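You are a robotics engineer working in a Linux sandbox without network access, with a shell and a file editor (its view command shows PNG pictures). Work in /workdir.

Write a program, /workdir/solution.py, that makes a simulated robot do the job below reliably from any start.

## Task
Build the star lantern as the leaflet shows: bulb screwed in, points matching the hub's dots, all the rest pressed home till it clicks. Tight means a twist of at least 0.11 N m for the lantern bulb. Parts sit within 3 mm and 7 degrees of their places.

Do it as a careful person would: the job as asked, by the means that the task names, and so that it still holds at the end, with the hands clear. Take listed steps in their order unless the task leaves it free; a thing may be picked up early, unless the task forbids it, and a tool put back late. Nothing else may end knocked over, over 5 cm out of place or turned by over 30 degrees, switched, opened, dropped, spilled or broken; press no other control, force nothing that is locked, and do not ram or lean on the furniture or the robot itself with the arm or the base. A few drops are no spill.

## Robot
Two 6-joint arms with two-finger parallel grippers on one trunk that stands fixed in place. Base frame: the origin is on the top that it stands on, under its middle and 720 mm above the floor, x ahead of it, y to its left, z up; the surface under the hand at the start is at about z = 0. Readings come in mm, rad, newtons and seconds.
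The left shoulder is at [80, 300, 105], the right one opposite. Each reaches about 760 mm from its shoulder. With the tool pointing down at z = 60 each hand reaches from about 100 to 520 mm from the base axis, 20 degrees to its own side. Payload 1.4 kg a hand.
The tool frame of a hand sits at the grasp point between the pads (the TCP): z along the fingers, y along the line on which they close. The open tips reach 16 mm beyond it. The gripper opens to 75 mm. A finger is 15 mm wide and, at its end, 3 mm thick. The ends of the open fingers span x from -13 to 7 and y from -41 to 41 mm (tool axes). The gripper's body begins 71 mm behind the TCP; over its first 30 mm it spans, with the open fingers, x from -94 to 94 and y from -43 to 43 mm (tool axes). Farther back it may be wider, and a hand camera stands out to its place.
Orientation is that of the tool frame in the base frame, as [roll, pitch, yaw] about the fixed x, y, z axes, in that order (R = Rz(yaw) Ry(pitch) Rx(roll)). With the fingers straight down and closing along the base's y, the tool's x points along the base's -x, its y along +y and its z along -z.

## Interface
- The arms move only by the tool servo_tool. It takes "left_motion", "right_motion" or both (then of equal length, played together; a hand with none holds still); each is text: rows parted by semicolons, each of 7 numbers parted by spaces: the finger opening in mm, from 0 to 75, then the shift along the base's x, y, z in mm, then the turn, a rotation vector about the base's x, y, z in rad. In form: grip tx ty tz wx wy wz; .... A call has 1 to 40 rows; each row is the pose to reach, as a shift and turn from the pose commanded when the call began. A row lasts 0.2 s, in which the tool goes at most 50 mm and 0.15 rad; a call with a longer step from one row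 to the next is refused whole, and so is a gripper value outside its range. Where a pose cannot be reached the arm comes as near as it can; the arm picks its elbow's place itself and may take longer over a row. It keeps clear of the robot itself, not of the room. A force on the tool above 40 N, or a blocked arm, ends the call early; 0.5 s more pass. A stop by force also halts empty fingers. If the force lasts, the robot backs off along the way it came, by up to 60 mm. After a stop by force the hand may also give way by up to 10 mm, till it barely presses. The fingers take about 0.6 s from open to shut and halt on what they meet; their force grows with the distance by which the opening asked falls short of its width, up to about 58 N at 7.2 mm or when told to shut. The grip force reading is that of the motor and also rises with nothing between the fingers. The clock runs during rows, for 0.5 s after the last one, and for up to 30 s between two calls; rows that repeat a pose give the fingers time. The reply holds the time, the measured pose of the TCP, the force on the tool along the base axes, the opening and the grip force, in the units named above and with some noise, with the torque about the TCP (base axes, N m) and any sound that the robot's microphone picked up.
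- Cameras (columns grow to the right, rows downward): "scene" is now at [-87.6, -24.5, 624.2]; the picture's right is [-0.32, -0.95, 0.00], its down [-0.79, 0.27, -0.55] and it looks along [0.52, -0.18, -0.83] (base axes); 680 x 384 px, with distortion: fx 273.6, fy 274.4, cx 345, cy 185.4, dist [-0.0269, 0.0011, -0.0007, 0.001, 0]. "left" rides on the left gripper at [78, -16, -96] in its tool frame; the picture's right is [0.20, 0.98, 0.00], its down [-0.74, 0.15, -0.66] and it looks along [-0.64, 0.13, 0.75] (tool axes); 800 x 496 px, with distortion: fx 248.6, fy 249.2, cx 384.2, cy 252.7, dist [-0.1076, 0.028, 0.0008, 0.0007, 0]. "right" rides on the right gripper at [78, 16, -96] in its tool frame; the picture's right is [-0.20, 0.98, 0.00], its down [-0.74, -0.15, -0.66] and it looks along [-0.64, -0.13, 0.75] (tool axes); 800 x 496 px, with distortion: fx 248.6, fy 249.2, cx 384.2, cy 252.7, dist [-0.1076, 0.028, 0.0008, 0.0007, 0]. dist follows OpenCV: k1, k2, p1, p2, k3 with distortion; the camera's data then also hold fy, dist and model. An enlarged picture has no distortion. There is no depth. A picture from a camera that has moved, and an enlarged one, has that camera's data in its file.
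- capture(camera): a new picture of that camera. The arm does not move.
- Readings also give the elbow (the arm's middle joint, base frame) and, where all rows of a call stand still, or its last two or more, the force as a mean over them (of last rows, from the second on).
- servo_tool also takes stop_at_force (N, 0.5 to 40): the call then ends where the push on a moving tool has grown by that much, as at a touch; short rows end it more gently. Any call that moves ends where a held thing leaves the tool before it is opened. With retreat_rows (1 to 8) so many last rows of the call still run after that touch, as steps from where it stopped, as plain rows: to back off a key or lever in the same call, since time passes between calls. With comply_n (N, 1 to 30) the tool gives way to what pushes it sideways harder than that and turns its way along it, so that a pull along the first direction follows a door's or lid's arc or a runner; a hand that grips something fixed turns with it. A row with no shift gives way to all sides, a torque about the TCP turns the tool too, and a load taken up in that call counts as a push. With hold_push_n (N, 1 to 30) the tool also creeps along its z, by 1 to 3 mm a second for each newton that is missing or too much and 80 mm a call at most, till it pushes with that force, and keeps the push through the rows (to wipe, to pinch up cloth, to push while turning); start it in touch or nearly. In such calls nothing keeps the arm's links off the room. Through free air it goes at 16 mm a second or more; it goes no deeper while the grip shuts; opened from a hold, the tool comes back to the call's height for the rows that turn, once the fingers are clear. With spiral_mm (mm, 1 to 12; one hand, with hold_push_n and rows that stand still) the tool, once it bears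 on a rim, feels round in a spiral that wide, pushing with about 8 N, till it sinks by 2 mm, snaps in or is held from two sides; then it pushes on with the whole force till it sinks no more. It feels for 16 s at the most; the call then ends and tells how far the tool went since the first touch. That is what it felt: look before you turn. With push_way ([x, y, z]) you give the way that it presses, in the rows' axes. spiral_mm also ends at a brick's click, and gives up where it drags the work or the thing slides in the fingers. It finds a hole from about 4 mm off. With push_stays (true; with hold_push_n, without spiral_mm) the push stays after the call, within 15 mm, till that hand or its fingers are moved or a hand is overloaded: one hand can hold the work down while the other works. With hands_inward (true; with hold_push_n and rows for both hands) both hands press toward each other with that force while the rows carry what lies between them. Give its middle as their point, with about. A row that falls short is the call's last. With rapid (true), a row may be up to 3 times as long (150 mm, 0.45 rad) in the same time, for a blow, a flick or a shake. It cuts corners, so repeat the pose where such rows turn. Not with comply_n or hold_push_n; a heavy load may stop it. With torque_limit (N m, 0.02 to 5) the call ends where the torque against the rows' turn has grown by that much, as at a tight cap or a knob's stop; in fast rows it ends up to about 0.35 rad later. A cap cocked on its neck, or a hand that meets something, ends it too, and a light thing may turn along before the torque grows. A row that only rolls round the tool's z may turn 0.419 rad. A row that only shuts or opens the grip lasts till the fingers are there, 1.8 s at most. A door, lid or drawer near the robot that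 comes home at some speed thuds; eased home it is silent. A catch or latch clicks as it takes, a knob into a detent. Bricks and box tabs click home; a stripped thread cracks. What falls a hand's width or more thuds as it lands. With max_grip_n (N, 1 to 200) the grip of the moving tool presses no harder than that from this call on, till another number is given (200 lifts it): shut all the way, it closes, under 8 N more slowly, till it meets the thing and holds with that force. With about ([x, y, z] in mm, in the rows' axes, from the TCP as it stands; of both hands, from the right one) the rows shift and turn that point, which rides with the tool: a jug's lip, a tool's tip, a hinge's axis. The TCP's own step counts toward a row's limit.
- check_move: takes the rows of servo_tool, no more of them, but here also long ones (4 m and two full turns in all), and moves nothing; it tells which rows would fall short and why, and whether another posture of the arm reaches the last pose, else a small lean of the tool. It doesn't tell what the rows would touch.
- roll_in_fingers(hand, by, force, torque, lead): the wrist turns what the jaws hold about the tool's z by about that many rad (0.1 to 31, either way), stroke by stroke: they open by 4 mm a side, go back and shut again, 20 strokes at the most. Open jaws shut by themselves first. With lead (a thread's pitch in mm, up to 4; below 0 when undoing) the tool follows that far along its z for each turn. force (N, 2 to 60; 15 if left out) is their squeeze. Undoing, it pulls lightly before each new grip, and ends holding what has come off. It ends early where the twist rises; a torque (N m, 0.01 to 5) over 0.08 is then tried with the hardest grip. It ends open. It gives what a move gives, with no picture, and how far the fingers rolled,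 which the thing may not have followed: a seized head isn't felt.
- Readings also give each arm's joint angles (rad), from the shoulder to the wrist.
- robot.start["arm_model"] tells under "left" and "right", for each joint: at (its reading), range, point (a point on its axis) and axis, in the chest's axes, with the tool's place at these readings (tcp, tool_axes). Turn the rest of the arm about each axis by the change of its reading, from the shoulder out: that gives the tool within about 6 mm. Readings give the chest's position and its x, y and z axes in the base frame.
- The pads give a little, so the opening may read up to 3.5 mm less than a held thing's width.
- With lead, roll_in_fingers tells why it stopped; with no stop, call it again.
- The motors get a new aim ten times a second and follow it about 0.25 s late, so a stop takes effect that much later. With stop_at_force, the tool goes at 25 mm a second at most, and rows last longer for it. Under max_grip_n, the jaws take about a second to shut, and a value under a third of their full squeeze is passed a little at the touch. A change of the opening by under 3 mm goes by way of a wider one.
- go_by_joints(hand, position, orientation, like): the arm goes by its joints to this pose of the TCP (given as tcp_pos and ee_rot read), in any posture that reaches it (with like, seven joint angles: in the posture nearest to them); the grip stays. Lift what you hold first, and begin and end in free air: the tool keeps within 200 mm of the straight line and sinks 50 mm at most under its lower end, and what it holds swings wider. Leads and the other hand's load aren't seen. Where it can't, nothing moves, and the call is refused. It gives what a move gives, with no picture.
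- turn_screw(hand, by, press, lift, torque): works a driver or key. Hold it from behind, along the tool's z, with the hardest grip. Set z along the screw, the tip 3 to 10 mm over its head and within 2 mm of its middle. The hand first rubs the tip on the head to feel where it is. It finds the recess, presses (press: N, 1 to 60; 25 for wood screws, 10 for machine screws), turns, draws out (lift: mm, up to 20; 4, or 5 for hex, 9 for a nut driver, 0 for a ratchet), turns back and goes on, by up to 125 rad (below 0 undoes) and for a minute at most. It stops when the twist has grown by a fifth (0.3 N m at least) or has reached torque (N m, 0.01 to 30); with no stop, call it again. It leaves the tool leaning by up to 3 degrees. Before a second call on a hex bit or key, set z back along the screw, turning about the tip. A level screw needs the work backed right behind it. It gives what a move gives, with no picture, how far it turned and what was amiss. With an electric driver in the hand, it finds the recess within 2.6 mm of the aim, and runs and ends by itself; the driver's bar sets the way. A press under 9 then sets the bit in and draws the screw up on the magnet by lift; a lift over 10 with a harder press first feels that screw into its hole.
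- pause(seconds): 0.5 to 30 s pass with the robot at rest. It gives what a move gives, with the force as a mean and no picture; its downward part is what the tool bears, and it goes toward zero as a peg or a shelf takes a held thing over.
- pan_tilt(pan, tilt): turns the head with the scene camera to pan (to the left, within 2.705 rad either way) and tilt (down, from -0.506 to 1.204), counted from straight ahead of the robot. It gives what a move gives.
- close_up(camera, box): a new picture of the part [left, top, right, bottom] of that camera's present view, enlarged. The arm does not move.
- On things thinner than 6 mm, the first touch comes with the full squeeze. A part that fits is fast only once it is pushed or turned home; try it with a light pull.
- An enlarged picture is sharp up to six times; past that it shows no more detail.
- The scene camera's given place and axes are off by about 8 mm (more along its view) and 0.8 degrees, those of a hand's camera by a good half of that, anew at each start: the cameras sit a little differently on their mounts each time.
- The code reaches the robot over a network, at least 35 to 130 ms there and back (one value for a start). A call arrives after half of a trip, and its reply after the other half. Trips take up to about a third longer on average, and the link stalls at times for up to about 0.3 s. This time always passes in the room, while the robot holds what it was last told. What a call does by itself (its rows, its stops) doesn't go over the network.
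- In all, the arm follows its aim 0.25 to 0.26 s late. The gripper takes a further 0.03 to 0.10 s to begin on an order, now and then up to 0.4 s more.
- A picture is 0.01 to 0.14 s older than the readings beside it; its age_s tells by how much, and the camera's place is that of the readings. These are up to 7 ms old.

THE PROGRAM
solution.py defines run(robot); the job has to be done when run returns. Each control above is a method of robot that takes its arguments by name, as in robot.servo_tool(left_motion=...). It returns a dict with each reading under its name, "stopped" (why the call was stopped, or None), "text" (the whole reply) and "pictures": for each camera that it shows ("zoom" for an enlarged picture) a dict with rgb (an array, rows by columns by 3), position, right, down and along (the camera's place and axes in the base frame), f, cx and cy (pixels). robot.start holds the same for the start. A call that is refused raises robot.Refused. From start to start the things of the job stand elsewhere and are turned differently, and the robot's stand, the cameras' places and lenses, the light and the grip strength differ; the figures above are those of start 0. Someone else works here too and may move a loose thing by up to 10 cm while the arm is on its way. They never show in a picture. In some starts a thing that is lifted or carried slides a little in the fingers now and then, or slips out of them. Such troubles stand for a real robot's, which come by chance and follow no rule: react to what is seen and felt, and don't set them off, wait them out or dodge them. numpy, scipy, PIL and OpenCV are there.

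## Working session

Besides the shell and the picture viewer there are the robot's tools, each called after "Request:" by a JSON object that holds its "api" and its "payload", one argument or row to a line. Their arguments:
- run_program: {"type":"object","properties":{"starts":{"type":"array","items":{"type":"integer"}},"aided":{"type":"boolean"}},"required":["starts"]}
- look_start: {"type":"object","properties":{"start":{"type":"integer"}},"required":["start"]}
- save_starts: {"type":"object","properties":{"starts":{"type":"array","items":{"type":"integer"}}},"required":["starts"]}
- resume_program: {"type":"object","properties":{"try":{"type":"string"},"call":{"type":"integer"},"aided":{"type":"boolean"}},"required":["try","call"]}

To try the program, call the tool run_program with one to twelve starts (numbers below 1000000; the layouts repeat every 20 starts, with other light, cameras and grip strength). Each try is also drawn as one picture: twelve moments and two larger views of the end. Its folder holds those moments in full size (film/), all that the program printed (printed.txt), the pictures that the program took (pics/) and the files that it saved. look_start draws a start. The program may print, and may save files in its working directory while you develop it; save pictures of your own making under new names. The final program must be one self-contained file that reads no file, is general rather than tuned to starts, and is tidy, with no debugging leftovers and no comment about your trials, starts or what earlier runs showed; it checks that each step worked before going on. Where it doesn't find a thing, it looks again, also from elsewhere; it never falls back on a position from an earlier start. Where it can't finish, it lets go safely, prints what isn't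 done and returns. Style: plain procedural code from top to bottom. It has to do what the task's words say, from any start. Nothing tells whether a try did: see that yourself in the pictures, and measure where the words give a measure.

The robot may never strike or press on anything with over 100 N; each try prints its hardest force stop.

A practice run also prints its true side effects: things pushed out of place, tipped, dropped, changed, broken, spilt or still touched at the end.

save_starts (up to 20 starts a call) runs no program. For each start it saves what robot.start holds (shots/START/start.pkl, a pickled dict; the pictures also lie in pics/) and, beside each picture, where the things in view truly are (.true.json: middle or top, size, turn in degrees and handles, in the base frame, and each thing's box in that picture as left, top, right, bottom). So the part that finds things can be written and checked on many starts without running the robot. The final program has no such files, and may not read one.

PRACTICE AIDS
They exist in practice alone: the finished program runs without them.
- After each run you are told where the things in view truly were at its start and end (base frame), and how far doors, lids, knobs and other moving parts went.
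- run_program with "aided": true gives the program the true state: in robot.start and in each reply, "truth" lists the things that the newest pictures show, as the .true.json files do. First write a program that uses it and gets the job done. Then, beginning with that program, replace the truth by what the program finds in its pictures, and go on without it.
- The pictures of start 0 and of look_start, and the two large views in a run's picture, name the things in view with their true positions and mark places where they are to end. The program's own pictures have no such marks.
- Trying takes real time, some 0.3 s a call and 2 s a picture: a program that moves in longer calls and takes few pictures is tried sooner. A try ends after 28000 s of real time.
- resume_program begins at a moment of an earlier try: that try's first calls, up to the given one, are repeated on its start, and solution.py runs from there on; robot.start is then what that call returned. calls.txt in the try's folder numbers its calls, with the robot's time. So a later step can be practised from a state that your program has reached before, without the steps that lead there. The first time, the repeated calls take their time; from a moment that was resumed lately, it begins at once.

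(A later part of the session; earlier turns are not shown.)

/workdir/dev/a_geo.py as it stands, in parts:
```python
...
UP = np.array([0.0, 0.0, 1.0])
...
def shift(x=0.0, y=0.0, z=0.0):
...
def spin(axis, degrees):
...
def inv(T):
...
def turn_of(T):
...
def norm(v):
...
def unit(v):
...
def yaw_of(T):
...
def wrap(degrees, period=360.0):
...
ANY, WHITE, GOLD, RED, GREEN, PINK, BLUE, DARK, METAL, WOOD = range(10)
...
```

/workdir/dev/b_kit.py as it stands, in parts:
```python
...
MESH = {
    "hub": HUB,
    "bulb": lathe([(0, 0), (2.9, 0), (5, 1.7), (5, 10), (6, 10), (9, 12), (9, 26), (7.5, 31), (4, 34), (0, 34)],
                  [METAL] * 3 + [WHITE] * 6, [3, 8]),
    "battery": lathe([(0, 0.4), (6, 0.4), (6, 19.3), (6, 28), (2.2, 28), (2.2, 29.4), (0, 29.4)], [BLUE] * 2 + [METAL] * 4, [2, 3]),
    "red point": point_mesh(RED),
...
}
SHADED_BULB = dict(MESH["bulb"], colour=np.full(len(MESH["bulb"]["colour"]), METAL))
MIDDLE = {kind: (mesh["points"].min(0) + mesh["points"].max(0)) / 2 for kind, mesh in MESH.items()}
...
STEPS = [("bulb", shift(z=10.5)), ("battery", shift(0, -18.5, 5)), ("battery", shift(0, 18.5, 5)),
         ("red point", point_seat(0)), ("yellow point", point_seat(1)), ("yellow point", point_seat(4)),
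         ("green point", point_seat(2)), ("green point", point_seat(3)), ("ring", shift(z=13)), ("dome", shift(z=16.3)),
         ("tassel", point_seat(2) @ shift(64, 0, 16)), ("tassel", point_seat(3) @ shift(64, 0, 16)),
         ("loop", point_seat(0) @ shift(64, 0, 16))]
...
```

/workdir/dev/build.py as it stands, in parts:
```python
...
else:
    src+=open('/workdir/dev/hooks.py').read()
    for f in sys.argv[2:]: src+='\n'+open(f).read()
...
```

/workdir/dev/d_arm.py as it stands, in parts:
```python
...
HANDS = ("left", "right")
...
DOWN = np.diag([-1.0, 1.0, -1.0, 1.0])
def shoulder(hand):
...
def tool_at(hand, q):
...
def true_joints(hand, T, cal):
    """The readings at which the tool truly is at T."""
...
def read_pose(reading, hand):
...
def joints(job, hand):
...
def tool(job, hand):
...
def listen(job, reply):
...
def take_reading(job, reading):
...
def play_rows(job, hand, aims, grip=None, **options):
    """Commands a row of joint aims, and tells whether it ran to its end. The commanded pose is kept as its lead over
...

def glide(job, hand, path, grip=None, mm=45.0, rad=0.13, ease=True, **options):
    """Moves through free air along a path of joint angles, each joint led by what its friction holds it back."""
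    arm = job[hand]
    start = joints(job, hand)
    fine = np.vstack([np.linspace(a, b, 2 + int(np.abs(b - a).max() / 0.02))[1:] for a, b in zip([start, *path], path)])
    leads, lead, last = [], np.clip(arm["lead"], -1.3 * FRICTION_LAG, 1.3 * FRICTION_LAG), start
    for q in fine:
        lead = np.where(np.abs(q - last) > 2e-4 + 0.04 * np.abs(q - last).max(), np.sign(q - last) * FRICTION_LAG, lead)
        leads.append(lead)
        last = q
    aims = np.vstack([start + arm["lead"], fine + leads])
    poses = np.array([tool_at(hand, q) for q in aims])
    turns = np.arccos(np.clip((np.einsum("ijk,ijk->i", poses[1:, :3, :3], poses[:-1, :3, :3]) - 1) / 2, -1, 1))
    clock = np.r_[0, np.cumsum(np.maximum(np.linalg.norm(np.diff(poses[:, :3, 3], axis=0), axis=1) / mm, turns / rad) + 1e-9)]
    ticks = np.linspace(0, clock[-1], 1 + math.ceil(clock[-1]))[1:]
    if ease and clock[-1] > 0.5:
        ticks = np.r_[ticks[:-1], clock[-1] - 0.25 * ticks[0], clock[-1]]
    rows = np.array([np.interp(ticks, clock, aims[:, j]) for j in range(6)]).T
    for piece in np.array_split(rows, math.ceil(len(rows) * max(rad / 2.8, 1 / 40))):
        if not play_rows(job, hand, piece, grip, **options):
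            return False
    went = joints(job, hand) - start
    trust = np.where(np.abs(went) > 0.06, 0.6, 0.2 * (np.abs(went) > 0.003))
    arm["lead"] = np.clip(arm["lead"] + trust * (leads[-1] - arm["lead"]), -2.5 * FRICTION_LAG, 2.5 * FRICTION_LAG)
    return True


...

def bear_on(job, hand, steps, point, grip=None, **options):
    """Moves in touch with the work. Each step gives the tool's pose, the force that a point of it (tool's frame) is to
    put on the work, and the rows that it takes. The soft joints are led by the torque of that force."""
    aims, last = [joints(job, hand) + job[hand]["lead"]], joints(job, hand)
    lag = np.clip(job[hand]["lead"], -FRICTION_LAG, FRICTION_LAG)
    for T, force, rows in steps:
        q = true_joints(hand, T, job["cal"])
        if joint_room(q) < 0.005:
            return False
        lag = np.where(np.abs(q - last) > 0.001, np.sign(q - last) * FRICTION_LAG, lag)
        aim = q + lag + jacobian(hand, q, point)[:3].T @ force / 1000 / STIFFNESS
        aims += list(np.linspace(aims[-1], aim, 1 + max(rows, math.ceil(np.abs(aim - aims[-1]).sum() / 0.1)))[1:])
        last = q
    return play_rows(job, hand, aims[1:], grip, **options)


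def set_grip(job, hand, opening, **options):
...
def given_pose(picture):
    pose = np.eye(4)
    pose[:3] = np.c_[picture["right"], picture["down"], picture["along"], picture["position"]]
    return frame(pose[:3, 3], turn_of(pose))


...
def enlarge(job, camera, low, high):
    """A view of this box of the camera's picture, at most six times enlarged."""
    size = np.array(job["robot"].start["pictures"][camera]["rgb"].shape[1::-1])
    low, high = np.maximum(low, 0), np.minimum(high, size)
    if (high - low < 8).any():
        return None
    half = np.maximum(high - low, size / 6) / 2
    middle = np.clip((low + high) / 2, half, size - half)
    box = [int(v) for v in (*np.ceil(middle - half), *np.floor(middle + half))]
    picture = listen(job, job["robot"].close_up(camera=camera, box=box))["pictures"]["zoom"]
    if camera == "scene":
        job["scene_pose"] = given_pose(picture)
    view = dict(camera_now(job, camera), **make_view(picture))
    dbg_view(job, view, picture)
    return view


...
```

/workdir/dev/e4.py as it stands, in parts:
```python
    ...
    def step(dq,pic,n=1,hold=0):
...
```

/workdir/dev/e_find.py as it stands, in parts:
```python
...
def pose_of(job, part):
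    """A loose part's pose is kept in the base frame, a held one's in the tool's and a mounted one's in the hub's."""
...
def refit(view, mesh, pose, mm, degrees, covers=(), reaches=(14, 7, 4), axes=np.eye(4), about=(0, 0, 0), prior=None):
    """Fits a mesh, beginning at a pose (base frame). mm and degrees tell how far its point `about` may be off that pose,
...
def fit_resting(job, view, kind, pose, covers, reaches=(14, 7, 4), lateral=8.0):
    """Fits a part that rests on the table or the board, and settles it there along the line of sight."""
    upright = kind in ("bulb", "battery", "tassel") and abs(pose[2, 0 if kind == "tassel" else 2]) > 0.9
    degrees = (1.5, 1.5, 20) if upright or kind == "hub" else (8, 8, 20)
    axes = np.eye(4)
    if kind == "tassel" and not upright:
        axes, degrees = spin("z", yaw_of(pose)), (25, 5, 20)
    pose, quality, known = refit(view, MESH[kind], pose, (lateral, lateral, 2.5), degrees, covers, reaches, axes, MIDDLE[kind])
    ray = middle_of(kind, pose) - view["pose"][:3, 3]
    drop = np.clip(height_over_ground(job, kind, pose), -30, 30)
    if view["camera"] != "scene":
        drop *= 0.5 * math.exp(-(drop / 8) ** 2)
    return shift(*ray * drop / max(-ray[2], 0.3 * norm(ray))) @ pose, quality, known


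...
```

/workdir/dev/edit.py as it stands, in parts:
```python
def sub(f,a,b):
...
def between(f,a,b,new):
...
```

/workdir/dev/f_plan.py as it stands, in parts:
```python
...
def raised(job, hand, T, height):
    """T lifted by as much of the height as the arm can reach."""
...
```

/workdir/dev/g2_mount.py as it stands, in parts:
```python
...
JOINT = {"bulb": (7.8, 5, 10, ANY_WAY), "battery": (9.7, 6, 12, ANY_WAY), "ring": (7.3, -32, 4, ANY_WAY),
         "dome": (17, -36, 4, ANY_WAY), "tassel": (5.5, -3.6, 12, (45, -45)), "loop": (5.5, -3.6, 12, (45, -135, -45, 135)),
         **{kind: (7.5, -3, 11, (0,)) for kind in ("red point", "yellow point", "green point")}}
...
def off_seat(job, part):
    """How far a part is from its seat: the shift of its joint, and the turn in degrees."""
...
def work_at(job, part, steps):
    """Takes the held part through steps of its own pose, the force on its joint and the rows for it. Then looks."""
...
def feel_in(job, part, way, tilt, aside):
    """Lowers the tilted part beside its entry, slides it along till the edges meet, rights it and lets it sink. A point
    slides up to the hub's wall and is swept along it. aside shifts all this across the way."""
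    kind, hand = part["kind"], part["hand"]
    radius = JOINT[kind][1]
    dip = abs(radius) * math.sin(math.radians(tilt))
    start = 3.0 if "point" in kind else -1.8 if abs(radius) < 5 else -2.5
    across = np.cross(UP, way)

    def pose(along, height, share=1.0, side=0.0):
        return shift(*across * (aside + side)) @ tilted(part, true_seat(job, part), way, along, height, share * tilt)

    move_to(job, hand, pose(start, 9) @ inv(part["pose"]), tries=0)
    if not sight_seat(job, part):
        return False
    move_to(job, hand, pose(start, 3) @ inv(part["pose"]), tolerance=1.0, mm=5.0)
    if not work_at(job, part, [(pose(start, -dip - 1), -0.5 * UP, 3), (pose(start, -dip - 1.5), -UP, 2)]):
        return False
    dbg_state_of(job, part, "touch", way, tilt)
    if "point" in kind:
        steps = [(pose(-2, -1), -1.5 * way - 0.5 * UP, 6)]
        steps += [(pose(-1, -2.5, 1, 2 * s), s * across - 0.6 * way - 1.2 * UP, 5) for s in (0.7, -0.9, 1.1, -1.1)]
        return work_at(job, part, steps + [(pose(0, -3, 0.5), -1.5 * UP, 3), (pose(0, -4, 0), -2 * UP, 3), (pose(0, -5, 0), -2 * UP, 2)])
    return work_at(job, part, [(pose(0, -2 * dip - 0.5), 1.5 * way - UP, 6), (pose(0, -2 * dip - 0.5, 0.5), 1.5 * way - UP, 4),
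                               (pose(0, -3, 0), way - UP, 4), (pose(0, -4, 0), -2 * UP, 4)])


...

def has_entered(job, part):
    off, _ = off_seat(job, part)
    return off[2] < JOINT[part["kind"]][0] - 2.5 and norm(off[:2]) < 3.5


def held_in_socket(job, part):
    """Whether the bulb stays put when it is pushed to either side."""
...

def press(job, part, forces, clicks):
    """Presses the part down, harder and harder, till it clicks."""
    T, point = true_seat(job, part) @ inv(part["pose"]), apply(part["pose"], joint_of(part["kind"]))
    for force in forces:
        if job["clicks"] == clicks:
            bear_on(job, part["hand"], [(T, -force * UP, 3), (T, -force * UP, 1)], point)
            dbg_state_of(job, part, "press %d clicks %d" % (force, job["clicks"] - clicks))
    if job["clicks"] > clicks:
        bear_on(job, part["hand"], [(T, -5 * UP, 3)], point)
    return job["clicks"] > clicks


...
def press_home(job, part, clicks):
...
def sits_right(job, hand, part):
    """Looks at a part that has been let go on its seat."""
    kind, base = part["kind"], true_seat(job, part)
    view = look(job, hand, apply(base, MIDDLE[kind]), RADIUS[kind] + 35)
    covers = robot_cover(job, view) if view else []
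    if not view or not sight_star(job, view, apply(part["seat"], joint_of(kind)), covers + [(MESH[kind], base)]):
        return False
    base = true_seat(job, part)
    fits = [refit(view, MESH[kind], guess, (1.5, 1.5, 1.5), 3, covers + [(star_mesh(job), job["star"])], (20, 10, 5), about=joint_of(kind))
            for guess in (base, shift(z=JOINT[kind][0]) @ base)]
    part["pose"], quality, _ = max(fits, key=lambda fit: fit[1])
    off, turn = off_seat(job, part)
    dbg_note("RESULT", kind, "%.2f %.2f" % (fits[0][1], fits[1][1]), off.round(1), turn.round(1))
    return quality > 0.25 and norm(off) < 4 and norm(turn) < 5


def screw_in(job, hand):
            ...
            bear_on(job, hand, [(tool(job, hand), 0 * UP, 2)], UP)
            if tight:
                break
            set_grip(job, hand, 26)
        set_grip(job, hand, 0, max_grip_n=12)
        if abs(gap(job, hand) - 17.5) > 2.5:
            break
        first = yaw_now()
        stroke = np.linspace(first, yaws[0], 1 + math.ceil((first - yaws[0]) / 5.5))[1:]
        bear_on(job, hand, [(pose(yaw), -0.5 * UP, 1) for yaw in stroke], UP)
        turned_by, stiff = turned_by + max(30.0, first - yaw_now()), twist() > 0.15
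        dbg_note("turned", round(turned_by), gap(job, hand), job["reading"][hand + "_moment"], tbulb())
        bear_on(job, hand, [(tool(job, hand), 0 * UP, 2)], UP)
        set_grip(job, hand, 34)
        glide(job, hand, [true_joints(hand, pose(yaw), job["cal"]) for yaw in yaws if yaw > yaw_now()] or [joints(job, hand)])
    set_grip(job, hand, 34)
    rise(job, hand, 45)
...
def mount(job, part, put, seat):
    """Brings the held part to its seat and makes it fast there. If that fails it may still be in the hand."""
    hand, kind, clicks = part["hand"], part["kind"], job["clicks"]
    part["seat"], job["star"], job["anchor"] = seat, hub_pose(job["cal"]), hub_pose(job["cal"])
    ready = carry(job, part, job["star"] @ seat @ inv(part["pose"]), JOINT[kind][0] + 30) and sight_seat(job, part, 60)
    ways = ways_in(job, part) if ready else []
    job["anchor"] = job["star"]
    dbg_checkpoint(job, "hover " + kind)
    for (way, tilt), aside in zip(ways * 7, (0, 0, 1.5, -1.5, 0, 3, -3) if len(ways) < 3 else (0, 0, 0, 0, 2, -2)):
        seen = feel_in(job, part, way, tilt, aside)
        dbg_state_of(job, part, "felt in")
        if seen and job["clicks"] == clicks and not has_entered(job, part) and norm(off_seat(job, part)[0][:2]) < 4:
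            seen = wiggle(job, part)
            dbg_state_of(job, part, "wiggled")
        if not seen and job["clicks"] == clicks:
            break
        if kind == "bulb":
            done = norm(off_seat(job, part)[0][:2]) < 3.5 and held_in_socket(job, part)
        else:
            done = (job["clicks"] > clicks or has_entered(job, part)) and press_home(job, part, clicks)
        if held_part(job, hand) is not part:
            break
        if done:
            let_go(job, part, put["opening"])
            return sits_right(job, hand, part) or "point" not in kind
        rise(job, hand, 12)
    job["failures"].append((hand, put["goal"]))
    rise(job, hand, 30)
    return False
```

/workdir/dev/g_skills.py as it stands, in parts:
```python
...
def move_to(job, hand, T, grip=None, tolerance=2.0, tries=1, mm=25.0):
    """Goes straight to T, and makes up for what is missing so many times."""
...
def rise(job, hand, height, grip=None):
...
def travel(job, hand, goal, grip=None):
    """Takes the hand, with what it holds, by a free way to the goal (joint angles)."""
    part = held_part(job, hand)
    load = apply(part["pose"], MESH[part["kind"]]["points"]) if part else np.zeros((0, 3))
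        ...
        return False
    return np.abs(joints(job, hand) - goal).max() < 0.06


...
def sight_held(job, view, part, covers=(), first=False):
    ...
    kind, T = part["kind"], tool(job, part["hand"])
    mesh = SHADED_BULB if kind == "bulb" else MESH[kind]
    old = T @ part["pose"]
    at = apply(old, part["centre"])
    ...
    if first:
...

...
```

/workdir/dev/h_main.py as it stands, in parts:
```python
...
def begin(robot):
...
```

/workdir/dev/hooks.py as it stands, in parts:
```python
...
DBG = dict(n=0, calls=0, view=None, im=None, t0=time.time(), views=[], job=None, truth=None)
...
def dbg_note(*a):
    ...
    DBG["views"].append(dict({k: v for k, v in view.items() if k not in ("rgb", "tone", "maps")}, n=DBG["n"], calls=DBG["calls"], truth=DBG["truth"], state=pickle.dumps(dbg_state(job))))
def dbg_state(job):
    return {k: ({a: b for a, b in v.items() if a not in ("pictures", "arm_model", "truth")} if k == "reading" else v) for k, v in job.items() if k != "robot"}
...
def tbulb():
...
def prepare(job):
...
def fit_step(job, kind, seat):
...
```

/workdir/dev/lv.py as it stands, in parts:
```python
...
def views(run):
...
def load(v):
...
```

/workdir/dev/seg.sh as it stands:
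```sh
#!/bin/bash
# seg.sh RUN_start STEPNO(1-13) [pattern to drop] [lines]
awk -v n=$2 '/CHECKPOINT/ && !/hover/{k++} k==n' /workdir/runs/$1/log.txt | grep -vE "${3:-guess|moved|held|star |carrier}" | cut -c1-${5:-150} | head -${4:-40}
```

```bash
cd /workdir/dev; python3 m.py 017_start0:41-43 017_start13:60; ./seg.sh 017_start8 1 'moved|star |carrier|guess|held' 40 150;  ./seg.sh 017_start17 1 'moved|star |carrier|guess|held' 40 150
```

```text
[112 126s p64] CHECKPOINT bulb real 231
[112 126s p64] PLAN bulb right (18, 0, 0, 0) 0 0.0 True [ 283. -204.   20.] [0. 0. 1.]
[115 133s p65] seen from above bulb [-6.7 -4.   8.3] [-1.7  1.4  0. ] 0.22920395553211723 0
[120 137s p66] PLAN bulb right (18, 0, 0, 0) 0 0.1 True [ 283. -204.   20.] [0. 0. 1.]
[122 139s p67] seen from above bulb [-0.7  0.1  0.6] [-0.6 -0.3  0. ] 0.08465153822258611 0
[126 142s p68] approach 22 quality 0.38 off [-1.3 -1.   0.2]
[129 145s p69] PLAN bulb right (18, 0, 0, 0) 0 0.1 True [ 283. -204.   20.] [0. 0. 1.]
[132 151s p70] seen from above bulb [-3.4 -1.2 -0.7] [ 0.7 -0.7  0. ] 0.05082893865671277 0
[136 154s p71] approach 22 quality 0.47 off [-1.2  1.6 -4. ]
[140 157s p72] approach 0 quality 0.43 off [-0.9  1.6 -3.2]
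[144 160s p73] approach 0 quality 0.48 off [ 1.2  0.9 -3.5]
[148 162s p74] approach 0 quality 0.48 off [ 0.3 -0.6 -1.8]
[149 164s p74] gripped bulb 16.8 28.6
[153 169s p76] CHECKPOINT hover bulb real 294
[159 174s p78]   >> bulb touch [-2.5 -0.7 -1.3] [-7.1 -7.1 -0. ] [-0.7   0.71 -0.  ] 10
[161 179s p79]   >> bulb felt in [-0.1 -0.2 -5.5] [0.4 0.1 0. ]
[165 182s p81] socket [0.1 0. ] [ 0.3 -0.2]
[171 187s p83] RESULT bulb 0.44 0.44 [-0.9  0.2  5.6] [-0.2 -0.5  0. ]
[177 195s p84] Traceback (most recent call last):
  File "solution.py", line 2088, in run
    (dev_run if "dev_run" in globals() else _run)(robot)
    ~~~~~~~~~~~~~~~~~~~~~~~~~~~~~~~~~~~~~~~~~~~~~^^^^^^^
  File "solution.py", line 2138, in dev_run
    if fit_step(job, *STEPS[0]): crack_test(job, [h for h in HANDS if np.abs(joints(job, h) - job[h]["parking"]).max() > 0.1][0])
       ~~~~~~~~^^^^^^^^^^^^^^^^
  File "solution.py", line 2080, in fit_step
    ok = _fit_step(job, kind, seat)
  File "solution.py", line 1959, in fit_step
    return kind != "bulb" or any(screw_in(job, pick["hand"]) for _ in range(2))
                             ~~~^^^^^^^^^^^^^^^^^^^^^^^^^^^^^^^^^^^^^^^^^^^^^^^
  File "solution.py", line 1959, in <genexpr>
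    return kind != "bulb" or any(screw_in(job, pick["hand"]) for _ in range(2))
                                 ~~~~~~~~^^^^^^^^^^^^^^^^^^^
  File "solution.py", line 1867, in screw_in
    bear_on(job, hand, [(pose(yaw), -0.5 * UP, 1) for yaw in stroke], UP)
    ~~~~~~~^^^^^^^^^^^^^^^^^^^^^^^^^^^^^^^^^^^^^^^^^^^^^^^^^^^^^^^^^^^^^^
  File "solution.py", line 697, in bear_on
    return play_rows(job, hand, aims[1:], grip, **options)
  File "solution.py", line 641, in play_rows
    reading = take_reading(job, job["robot"].servo_tool(**{hand + "_motion": ";".join(rows)}, **options))
[112 122s p63] CHECKPOINT bulb real 219
[112 122s p63] PLAN bulb right (18, 0, 0, -15) 0 1.4 True [ 390. -194.   20.] [0. 0. 1.]
[114 124s p64] seen from above bulb [0.5 6.6 1.7] [-1.  -0.4  0. ] 0.7633106803835751 0
[118 127s p65] approach 22 quality 0.84 off [-1.1 -0.  -0.6]
[120 129s p66] approach 0 quality 0.71 off [-0.9 -0.4  0.7]
[121 130s p66] gripped bulb 16.6 26.3
[125 134s p68] CHECKPOINT hover bulb real 239
[131 139s p70]   >> bulb touch [-3.5 -1.5 -0.7] [4.7 9.1 0. ] [ 0.87 -0.49  0.01] 10
[133 143s p71]   >> bulb felt in [-0.  -0.3 -5.2] [1.7 1.  0. ]
[137 146s p73] socket [-0.2 -0.3] [-0.2 -0.2]
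[143 152s p75] RESULT bulb 0.52 0.34 [-0.   0.5  3.8] [ 0.3 -0.   0. ]
[150 163s p76] Traceback (most recent call last):
  File "solution.py", line 2088, in run
    (dev_run if "dev_run" in globals() else _run)(robot)
    ~~~~~~~~~~~~~~~~~~~~~~~~~~~~~~~~~~~~~~~~~~~~~^^^^^^^
  File "solution.py", line 2138, in dev_run
    if fit_step(job, *STEPS[0]): crack_test(job, [h for h in HANDS if np.abs(joints(job, h) - job[h]["parking"]).max() > 0.1][0])
       ~~~~~~~~^^^^^^^^^^^^^^^^
  File "solution.py", line 2080, in fit_step
    ok = _fit_step(job, kind, seat)
  File "solution.py", line 1959, in fit_step
    return kind != "bulb" or any(screw_in(job, pick["hand"]) for _ in range(2))
                             ~~~^^^^^^^^^^^^^^^^^^^^^^^^^^^^^^^^^^^^^^^^^^^^^^^
  File "solution.py", line 1959, in <genexpr>
    return kind != "bulb" or any(screw_in(job, pick["hand"]) for _ in range(2))
                                 ~~~~~~~~^^^^^^^^^^^^^^^^^^^
  File "solution.py", line 1867, in screw_in
    bear_on(job, hand, [(pose(yaw), -0.5 * UP, 1) for yaw in stroke], UP)
    ~~~~~~~^^^^^^^^^^^^^^^^^^^^^^^^^^^^^^^^^^^^^^^^^^^^^^^^^^^^^^^^^^^^^^
  File "solution.py", line 697, in bear_on
    return play_rows(job, hand, aims[1:], grip, **options)
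  File "solution.py", line 641, in play_rows
    reading = take_reading(job, job["robot"].servo_tool(**{hand + "_motion": ";".join(rows)}, **options))
                                ~~~~~~~~~~~~~~~~~~~~~~~^^^^^^^^^^^^^^^^^^^^^^^^^^^^^^^^^^^^^^^^^^^^^^^^^
  File "solution.py", line 2056, in call
    r = getattr(s._r, name)(**k)
           ~~~~~~~~~~~~^^
```

View /workdir/pics/a.png

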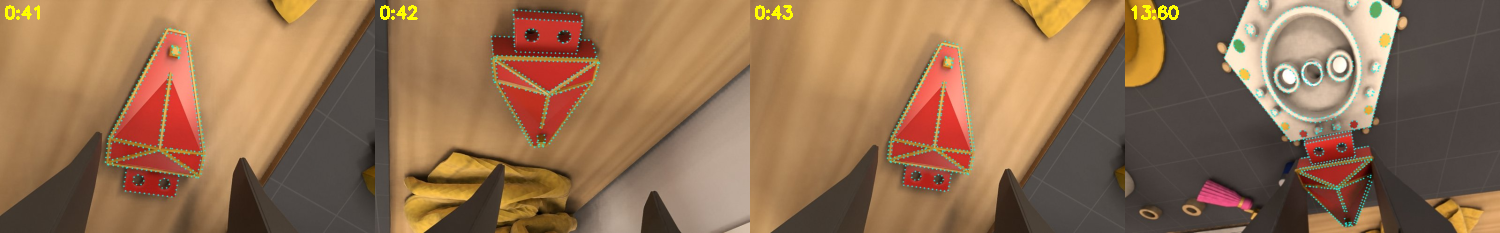

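```bash
cd /workdir/dev; cat > t_move.py <<'E'
from lv import *
import json,sys
rows=[]
for run in sys.argv[1:]:
    V=views(run)
    for n,v in V.items():
        if v['camera']=='scene' or 'file' not in v: continue
        j=json.load(open(v['file'].replace('.png','.json')))
        P=given_pose({k:np.array(j[k]) for k in('right','down','along','position')})
        Q=tool_at(v['camera'],v['joints'])@v['mount']
        d=inv(Q)@P
        rows.append((norm(d[:3,3]),math.degrees(norm(turn_of(d))),run,n,j.get('age_s')))
a=np.array([r[:2] for r in rows]); print(len(a),np.percentile(a,[50,75,90,97,99],axis=0).T)
for r in sorted(rows)[::-1][:12]: print('%.1f mm %.2f deg'%r[:2],*r[2:])
for r in rows:
    if r[2]=='017_start0' and r[3] in(41,42,43): print(r)
E
python3 t_move.py 017_start0 017_start8 017_start2 017_start4 017_start7; grep -n -B1 -A3 "p40\]" ../runs/017_start0/log.txt | tail -5 | cut -c1-200; sed -n '58,76p' ../runs/017_start0/calls.txt | cut -c1-200
```

```text
414 [[0.45 0.65 0.89 1.27 1.56]
 [0.08 0.11 0.14 0.17 0.22]]
4.7 mm 0.86 deg 017_start0 41 0.021
4.1 mm 0.64 deg 017_start0 43 0.026
1.8 mm 0.19 deg 017_start7 86 0.027
1.6 mm 0.13 deg 017_start7 88 0.017
1.6 mm 0.15 deg 017_start2 28 0.074
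1.5 mm 0.15 deg 017_start2 29 0.075
1.5 mm 0.09 deg 017_start7 85 0.046
1.5 mm 0.06 deg 017_start8 72 0.017
1.4 mm 0.10 deg 017_start0 32 0.022
1.4 mm 0.09 deg 017_start0 31 0.045
1.3 mm 0.10 deg 017_start7 90 0.017
1.3 mm 0.15 deg 017_start7 27 0.044
(4.743643563622601, 0.8559117129768404, '017_start0', 41, 0.021)
(0.32224216111761245, 0.04591474905804599, '017_start0', 42, 0.047)
(4.146444597293816, 0.6360733347408973, '017_start0', 43, 0.026)
86:[59 62s p40] CHECKPOINT red point real 123
87:[59 62s p40] PLAN red point left (54, 0, 180, 24) 0 13.6 False [265.  66.   9.] [0. 0. 1.]
88-[61 66s p41]    guess red point score 0.65 quality 0.55 sure 0.59 [624.9 160.6  23.9] [0.03 0.06 1.  ]
89-[61 66s p41]    guess red point score 0.65 quality 0.54 sure 0.59 [624.9 160.6  23.7] [0.02 0.06 1.  ]
90-[61 66s p41]    guess red point score 0.64 quality 0.55 sure 0.59 [624.9 160.6  23.9] [0.03 0.06 1.  ]
58 62.1 s close_up
59 62.3 s close_up
60 66.5 s servo_tool
61 66.6 s close_up
62 67.8 s servo_tool
63 69.0 s servo_tool
64 73.0 s servo_tool
65 76.2 s servo_tool
66 77.6 s servo_tool
67 77.7 s close_up
68 81.8 s servo_tool
69 85.0 s servo_tool
70 86.4 s servo_tool
71 86.5 s close_up
72 89.8 s servo_tool
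73 92.6 s servo_tool
74 95.5 s servo_tool
75 98.8 s servo_tool
76 98.9 s close_up
```

```bash
cd /workdir/dev; python3 - <<'E'
from edit import *
between('d_arm.py','''    clock = np.r_[0, np.cumsum(''','''    went = joints(job, hand) - start''','''    paces = [np.linalg.norm(np.diff(poses[:, :3, 3], axis=0), axis=1) / mm, turns / rad, np.abs(np.diff(aims, axis=0)).max(1) / 0.16]
    clock = np.r_[0, np.cumsum(np.max(paces, 0) + 1e-9)]
    ticks = np.linspace(0, clock[-1], 1 + math.ceil(clock[-1]))[1:]
    if ease and clock[-1] > 0.5:
        ticks = np.r_[ticks[:-1], clock[-1] - 0.25 * ticks[0], clock[-1]]
    if not play_path(job, hand, np.array([np.interp(ticks, clock, aims[:, j]) for j in range(6)]).T, grip):
        return False
''')
sub('d_arm.py','''def glide(job, hand, path, grip=None, mm=45.0, rad=0.13, ease=True, **options):''','''def play_path(job, hand, aims, grip=None):
    """Commands any number of joint aims, in calls that turn the tool by less than half a turn."""
    poses = [tool_at(hand, q) for q in aims]
    turn = sum(norm(turn_of(b @ inv(a))) for a, b in zip(poses, poses[1:]))
    pieces = np.array_split(aims, math.ceil(len(aims) / (40 if turn < 2.7 else 20)))
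    return all(play_rows(job, hand, piece, grip) for piece in pieces)


def glide(job, hand, path, grip=None, mm=45.0, rad=0.13, ease=True):''')
sub('d_arm.py','def bear_on(job, hand, steps, point, grip=None, **options):','def bear_on(job, hand, steps, point):')
sub('d_arm.py','''        aims += list(np.linspace(aims[-1], aim, 1 + max(rows, math.ceil(np.abs(aim - aims[-1]).sum() / 0.1)))[1:])
        last = q
    return play_rows(job, hand, aims[1:], grip, **options)''','''        step = inv(tool_at(hand, aims[-1])) @ tool_at(hand, aim)
        aims += list(np.linspace(aims[-1], aim, 1 + max(rows, math.ceil(norm(step[:3, 3]) / 35), math.ceil(norm(turn_of(step)) / 0.125)))[1:])
        last = q
    return play_path(job, hand, np.array(aims[1:]))''')
sub('d_arm.py','''    picture = listen(job, job["robot"].close_up(camera=camera, box=box))["pictures"]["zoom"]
    if camera == "scene":
        job["scene_pose"] = given_pose(picture)
''','''    for _ in range(4):
        picture = listen(job, job["robot"].close_up(camera=camera, box=box))["pictures"]["zoom"]
        if camera == "scene":
            job["scene_pose"] = given_pose(picture)
        if camera == "scene" or math.dist(picture["position"], (read_pose(job["reading"], camera) @ job[camera]["mount"])[:3, 3]) < 1.6:
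            break
        dbg_skip(picture)
        take_reading(job, job["robot"].pause(seconds=0.8))
''')
sub('d_arm.py','''"""A view of this box of the camera's picture, at most six times enlarged."""''','''"""A view of this box of the camera's picture, at most six times enlarged; taken again if the arm was still swaying."""''')
sub('g_skills.py','''    return np.abs(joints(job, hand) - goal).max() < 0.06
''','''    if np.abs(joints(job, hand) - goal).max() > 0.025:
        dbg_note("late", (joints(job, hand) - goal).round(3))
        glide(job, hand, [goal])
    return np.abs(joints(job, hand) - goal).max() < 0.06
''')
sub('b_kit.py','''SHADED_BULB = dict(MESH["bulb"], colour=np.full(len(MESH["bulb"]["colour"]), METAL))''','''# For fitting edges; those of the bulb's glass are often in deep shade.
EDGES = dict(MESH, bulb=dict(MESH["bulb"], colour=np.full(len(MESH["bulb"]["colour"]), METAL)))''')
sub('g_skills.py','''    mesh = SHADED_BULB if kind == "bulb" else MESH[kind]\n''','''    mesh = EDGES[kind]\n''')
sub('e_find.py','refit(view, MESH[kind], pose, (lateral','refit(view, EDGES[kind], pose, (lateral')
sub('g2_mount.py','fits = [refit(view, MESH[kind], guess,','fits = [refit(view, EDGES[kind], guess,')
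between('g2_mount.py','def has_entered','def press(','''def has_sunk(job, part):
    off, _ = off_seat(job, part)
    return off[2] < JOINT[part["kind"]][0] - 2.5 and norm(off[:2]) < 3.5


def stays_put(job, part):
    """Whether the part is over its seat and stays there when it is pushed to either side."""
    pose, places = pose_of(job, part), []
    if norm(off_seat(job, part)[0][:2]) > 3.5:
        return False
    for side in (1, -1):
        push = side * unit(tool(job, part["hand"])[:3, 1] * [1, 1, 0])
        if not work_at(job, part, [(shift(*3 * push) @ pose, 1.5 * push - 0.8 * UP, 4)]):
            return False
        places.append(off_seat(job, part)[0][:2])
    dbg_note("socket", places[0].round(1), places[1].round(1))
    return norm(places[0] - places[1]) < 2 and norm(places[0] + places[1]) < 7 and work_at(job, part, [(pose, -UP, 3)])


''')
sub('g2_mount.py','not has_entered(job, part) and','not has_sunk(job, part) and')
sub('g2_mount.py','''            done = norm(off_seat(job, part)[0][:2]) < 3.5 and held_in_socket(job, part)
        else:
            done = (job["clicks"] > clicks or has_entered(job, part)) and press_home(job, part, clicks)''','''            done = stays_put(job, part)
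        else:
            done = (job["clicks"] > clicks or has_sunk(job, part) or stays_put(job, part)) and press_home(job, part, clicks)''')
sub('g2_mount.py','(first - yaws[0]) / 5.5','(first - yaws[0]) / 6.2')
sub('g2_mount.py','''        steps += [(pose(-1, -2.5, 1, 2 * s), s * across - 0.6 * way - 1.2 * UP, 5) for s in (0.7, -0.9, 1.1, -1.1)]
        return work_at(job, part, steps + [(pose(0, -3, 0.5), -1.5 * UP, 3), (pose(0, -4, 0), -2 * UP, 3), (pose(0, -5, 0), -2 * UP, 2)])''',
'''        steps += [(pose(-1, -2.5, 1, 2 * s), s * across - 0.6 * way - 1.2 * UP, 4) for s in (0.7, -0.9, 1.2, -1.0, 0.3)]
        return work_at(job, part, steps + [(pose(0, -3, 0.5), -1.5 * UP, 3), (pose(0, -4, 0), -2 * UP, 3), (pose(0, -5, 0), -2 * UP, 2)])''')
sub('hooks.py','def dbg_state(job):','''def dbg_skip(picture):
    DBG["views"].append(dict(n=-1, camera="scene")); dbg_note("SWAY")
def dbg_state(job):''')
E
cat > e7.py <<'E'
def crack_test(job, hand):
    def pose(yaw): return job["star"] @ shift(z=30) @ spin("z", yaw) @ DOWN @ shift(-1, 0, -11)
    way = job["star"][:2, 3] - shoulder(hand)[:2]
    yaw = math.degrees(math.atan2(way[1], way[0])) - yaw_of(job["star"]) + 60
    travel(job, hand, true_joints(hand, raised(job, hand, pose(yaw), 40), job["cal"]), 34)
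    move_to(job, hand, pose(yaw)); set_grip(job, hand, 0, max_grip_n=200)
    for k in range(1, 16):
        bear_on(job, hand, [(pose(yaw - 2 * k), -0.5 * UP, 2), (pose(yaw - 2 * k), -0.5 * UP, 2)], UP)
        dbg_note("crack", 2 * k, round(wrap(yaw - yaw_of(inv(job["star"]) @ tool(job, hand) @ inv(DOWN))), 1), job["reading"][hand + "_moment"], job["reading"][hand + "_grasp_force"], tbulb())
    bear_on(job, hand, [(tool(job, hand), 0 * UP, 2)], UP); set_grip(job, hand, 34); rise(job, hand, 45)
def dev_run(robot):
    job = begin(robot); prepare(job)
    if fit_step(job, *STEPS[0]): crack_test(job, [h for h in HANDS if np.abs(joints(job, h) - job[h]["parking"]).max() > 0.1][0])
E
python3 build.py dev e7.py
```

```text
(no output)
```

Request:
{"api": "run_program", "payload": {
  "starts": [2,16,4],
  "aided": true
}}

```text
start 2: the program ran to its end; ended at 296 s after 198 calls; force stops 0; side effects: none; picture: runs/018_start2/film.png
truly, at the start (base frame, mm): red star point middle [300.0, 347.0, 22.0], turned 154.0 degrees; yellow star point middle [282.0, 523.0, 22.0], turned 103.0 degrees; yellow star point middle [205.0, 252.0, 22.0], turned -92.0 degrees; green star point middle [404.0, 552.0, 17.0], turned -76.0 degrees; green star point middle [124.0, 140.0, 13.0], turned -35.0 degrees; lantern bulb middle [451.0, 224.0, 26.0], turned 91.0 degrees; short battery middle [390.0, -13.0, 24.0], turned -36.0 degrees; short battery middle [451.0, 112.0, 24.0], turned -131.0 degrees; locking ring middle [364.0, -118.0, 19.0], turned 92.0 degrees; lantern dome middle [415.0, -252.0, 36.0], turned 156.0 degrees; tassel middle [310.0, -43.0, 18.0], turned 90.0 degrees; tassel middle [136.0, -218.0, 9.0], turned -62.0 degrees; hanging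 loop middle [226.0, -180.0, 30.0], turned -90.0 degrees; lantern hub middle [327.0, 150.0, 19.0], turned -90.0 degrees; black project board middle [335.0, 150.0, 15.0], turned -90.0 degrees; small yellow t-shirt middle [606.0, 229.0, 32.0], its own corners (two of the hem, then the upper outer ends) [[527.0, 225.0, 1.0], [599.0, 233.0, 1.0], [655.0, 131.0, 1.0], [551.0, 306.0, 1.0]], the middle of its top edge [690.0, 206.0, 5.0], 21% lying open
truly, at the end (base frame, mm): red star point middle [300.0, 347.0, 22.0], turned 154.0 degrees; yellow star point middle [282.0, 522.0, 22.0], turned 103.0 degrees; yellow star point middle [206.0, 252.0, 22.0], turned -92.0 degrees; green star point middle [404.0, 553.0, 17.0], turned -76.0 degrees; green star point middle [124.0, 140.0, 13.0], turned -35.0 degrees; lantern bulb middle [333.0, 150.0, 34.0], turned 12.0 degrees; short battery middle [390.0, -13.0, 24.0], turned -36.0 degrees; short battery middle [451.0, 112.0, 24.0], turned -131.0 degrees; locking ring middle [364.0, -118.0, 19.0], turned 92.0 degrees; lantern dome middle [415.0, -253.0, 36.0], turned 156.0 degrees; tassel middle [310.0, -44.0, 18.0], turned 90.0 degrees; lantern hub middle [327.0, 150.0, 19.0], turned -91.0 degrees; black project board middle [335.0, 150.0, 15.0], turned -90.0 degrees; small yellow t-shirt middle [606.0, 229.0, 32.0], its own corners (two of the hem, then the upper outer ends) [[527.0, 225.0, 1.0], [599.0, 233.0, 1.0], [655.0, 131.0, 1.0], [551.0, 306.0, 1.0]], the middle of its top edge [690.0, 206.0, 5.0], 21% lying open; star lantern leaflet middle [609.0, -164.0, 133.0], turned -90.0 degrees

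start 16: the program ran to its end; ended at 274 s after 183 calls; force stops 0; side effects: none; picture: runs/018_start16/film.png
truly, at the start (base frame, mm): red star point middle [565.0, 149.0, 19.0], turned -74.0 degrees; yellow star point middle [461.0, 25.0, 22.0], turned 96.0 degrees; yellow star point middle [244.0, 173.0, 22.0], turned -31.0 degrees; green star point middle [524.0, 257.0, 22.0], turned 103.0 degrees; green star point middle [138.0, -15.0, 13.0], turned -97.0 degrees; lantern bulb middle [234.0, -173.0, 26.0], turned -14.0 degrees; short battery middle [460.0, -499.0, 6.0], turned -180.0 degrees; short battery middle [344.0, -430.0, 24.0], turned -161.0 degrees; locking ring middle [411.0, -284.0, 19.0], turned 180.0 degrees; lantern dome middle [275.0, -270.0, 39.0], turned -66.0 degrees; tassel middle [182.0, -48.0, 9.0], turned 149.0 degrees; tassel middle [404.0, -515.0, 12.0], turned -2.0 degrees; hanging loop middle [276.0, -430.0, 30.0], turned -90.0 degrees; lantern hub middle [377.0, -100.0, 19.0], turned -90.0 degrees; black project board middle [385.0, -100.0, 15.0], turned -90.0 degrees; small yellow t-shirt middle [656.0, -21.0, 32.0], its own corners (two of the hem, then the upper outer ends) [[577.0, -25.0, 1.0], [649.0, -17.0, 1.0], [705.0, -119.0, 1.0], [601.0, 56.0, 1.0]], the middle of its top edge [740.0, -44.0, 5.0], 21% lying open
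truly, at the end (base frame, mm): red star point middle [566.0, 149.0, 19.0], turned -74.0 degrees; yellow star point middle [461.0, 26.0, 22.0], turned 95.0 degrees; yellow star point middle [244.0, 174.0, 22.0], turned -31.0 degrees; green star point middle [524.0, 257.0, 22.0], turned 103.0 degrees; green star point middle [138.0, -15.0, 13.0], turned -97.0 degrees; lantern bulb middle [383.0, -100.0, 34.0], turned -15.0 degrees; locking ring middle [411.0, -284.0, 19.0], turned 180.0 degrees; lantern dome middle [275.0, -270.0, 39.0], turned -66.0 degrees; tassel middle [182.0, -48.0, 9.0], turned 149.0 degrees; tassel middle [404.0, -515.0, 11.0], turned -2.0 degrees; hanging loop middle [276.0, -430.0, 30.0], turned -90.0 degrees; lantern hub middle [377.0, -99.0, 19.0], turned -91.0 degrees; black project board middle [385.0, -100.0, 15.0], turned -90.0 degrees; small yellow t-shirt middle [656.0, -21.0, 32.0], its own corners (two of the hem, then the upper outer ends) [[577.0, -25.0, 1.0], [649.0, -17.0, 1.0], [705.0, -119.0, 1.0], [601.0, 56.0, 1.0]], the middle of its top edge [740.0, -44.0, 5.0], 21% lying open; star lantern leaflet middle [653.0, -410.0, 133.0], turned -90.0 degrees

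start 4: the program ran to its end; ended at 258 s after 172 calls; force stops 0; side effects: none; picture: runs/018_start4/film.png
truly, at the start (base frame, mm): red star point middle [398.0, 180.0, 22.0], turned 9.0 degrees; yellow star point middle [170.0, -21.0, 21.0], turned -83.0 degrees; yellow star point middle [288.0, 167.0, 22.0], turned -115.0 degrees; green star point middle [484.0, 326.0, 22.0], turned 163.0 degrees; green star point middle [130.0, 181.0, 14.0], turned 65.0 degrees; lantern bulb middle [180.0, -111.0, 26.0], turned -115.0 degrees; short battery middle [256.0, -290.0, 24.0], turned -150.0 degrees; short battery middle [454.0, -218.0, 24.0], turned 175.0 degrees; locking ring middle [359.0, -191.0, 19.0], turned 23.0 degrees; lantern dome middle [389.0, -332.0, 39.0], turned -28.0 degrees; tassel middle [327.0, -492.0, 9.0], turned -14.0 degrees; tassel middle [145.0, -279.0, 9.0], turned 175.0 degrees; hanging loop middle [226.0, -380.0, 30.0], turned -90.0 degrees; star lantern leaflet middle [603.0, -360.0, 133.0], turned -90.0 degrees; lantern hub middle [327.0, -50.0, 19.0], turned -90.0 degrees; black project board middle [335.0, -50.0, 15.0], turned -90.0 degrees
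truly, at the end (base frame, mm): red star point middle [398.0, 180.0, 22.0], turned 9.0 degrees; yellow star point middle [169.0, -22.0, 20.0], turned -84.0 degrees; yellow star point middle [288.0, 167.0, 22.0], turned -115.0 degrees; green star point middle [484.0, 326.0, 22.0], turned 163.0 degrees; green star point middle [129.0, 181.0, 14.0], turned 65.0 degrees; lantern bulb middle [333.0, -50.0, 34.0], turned -103.0 degrees; short battery middle [454.0, -218.0, 24.0], turned 175.0 degrees; locking ring middle [359.0, -191.0, 19.0], turned 23.0 degrees; tassel middle [327.0, -492.0, 9.0], turned -14.0 degrees; tassel middle [145.0, -279.0, 9.0], turned 175.0 degrees; hanging loop middle [226.0, -380.0, 30.0], turned -90.0 degrees; lantern hub middle [327.0, -50.0, 19.0], turned -91.0 degrees; black project board middle [335.0, -50.0, 15.0], turned -90.0 degrees; small yellow t-shirt middle [606.0, 29.0, 32.0], its own corners (two of the hem, then the upper outer ends) [[527.0, 25.0, 1.0], [599.0, 33.0, 1.0], [655.0, -69.0, 1.0], [551.0, 106.0, 1.0]], the middle of its top edge [690.0, 6.0, 5.0], 21% lying open; star lantern leaflet middle [603.0, -360.0, 133.0], turned -90.0 degrees
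```

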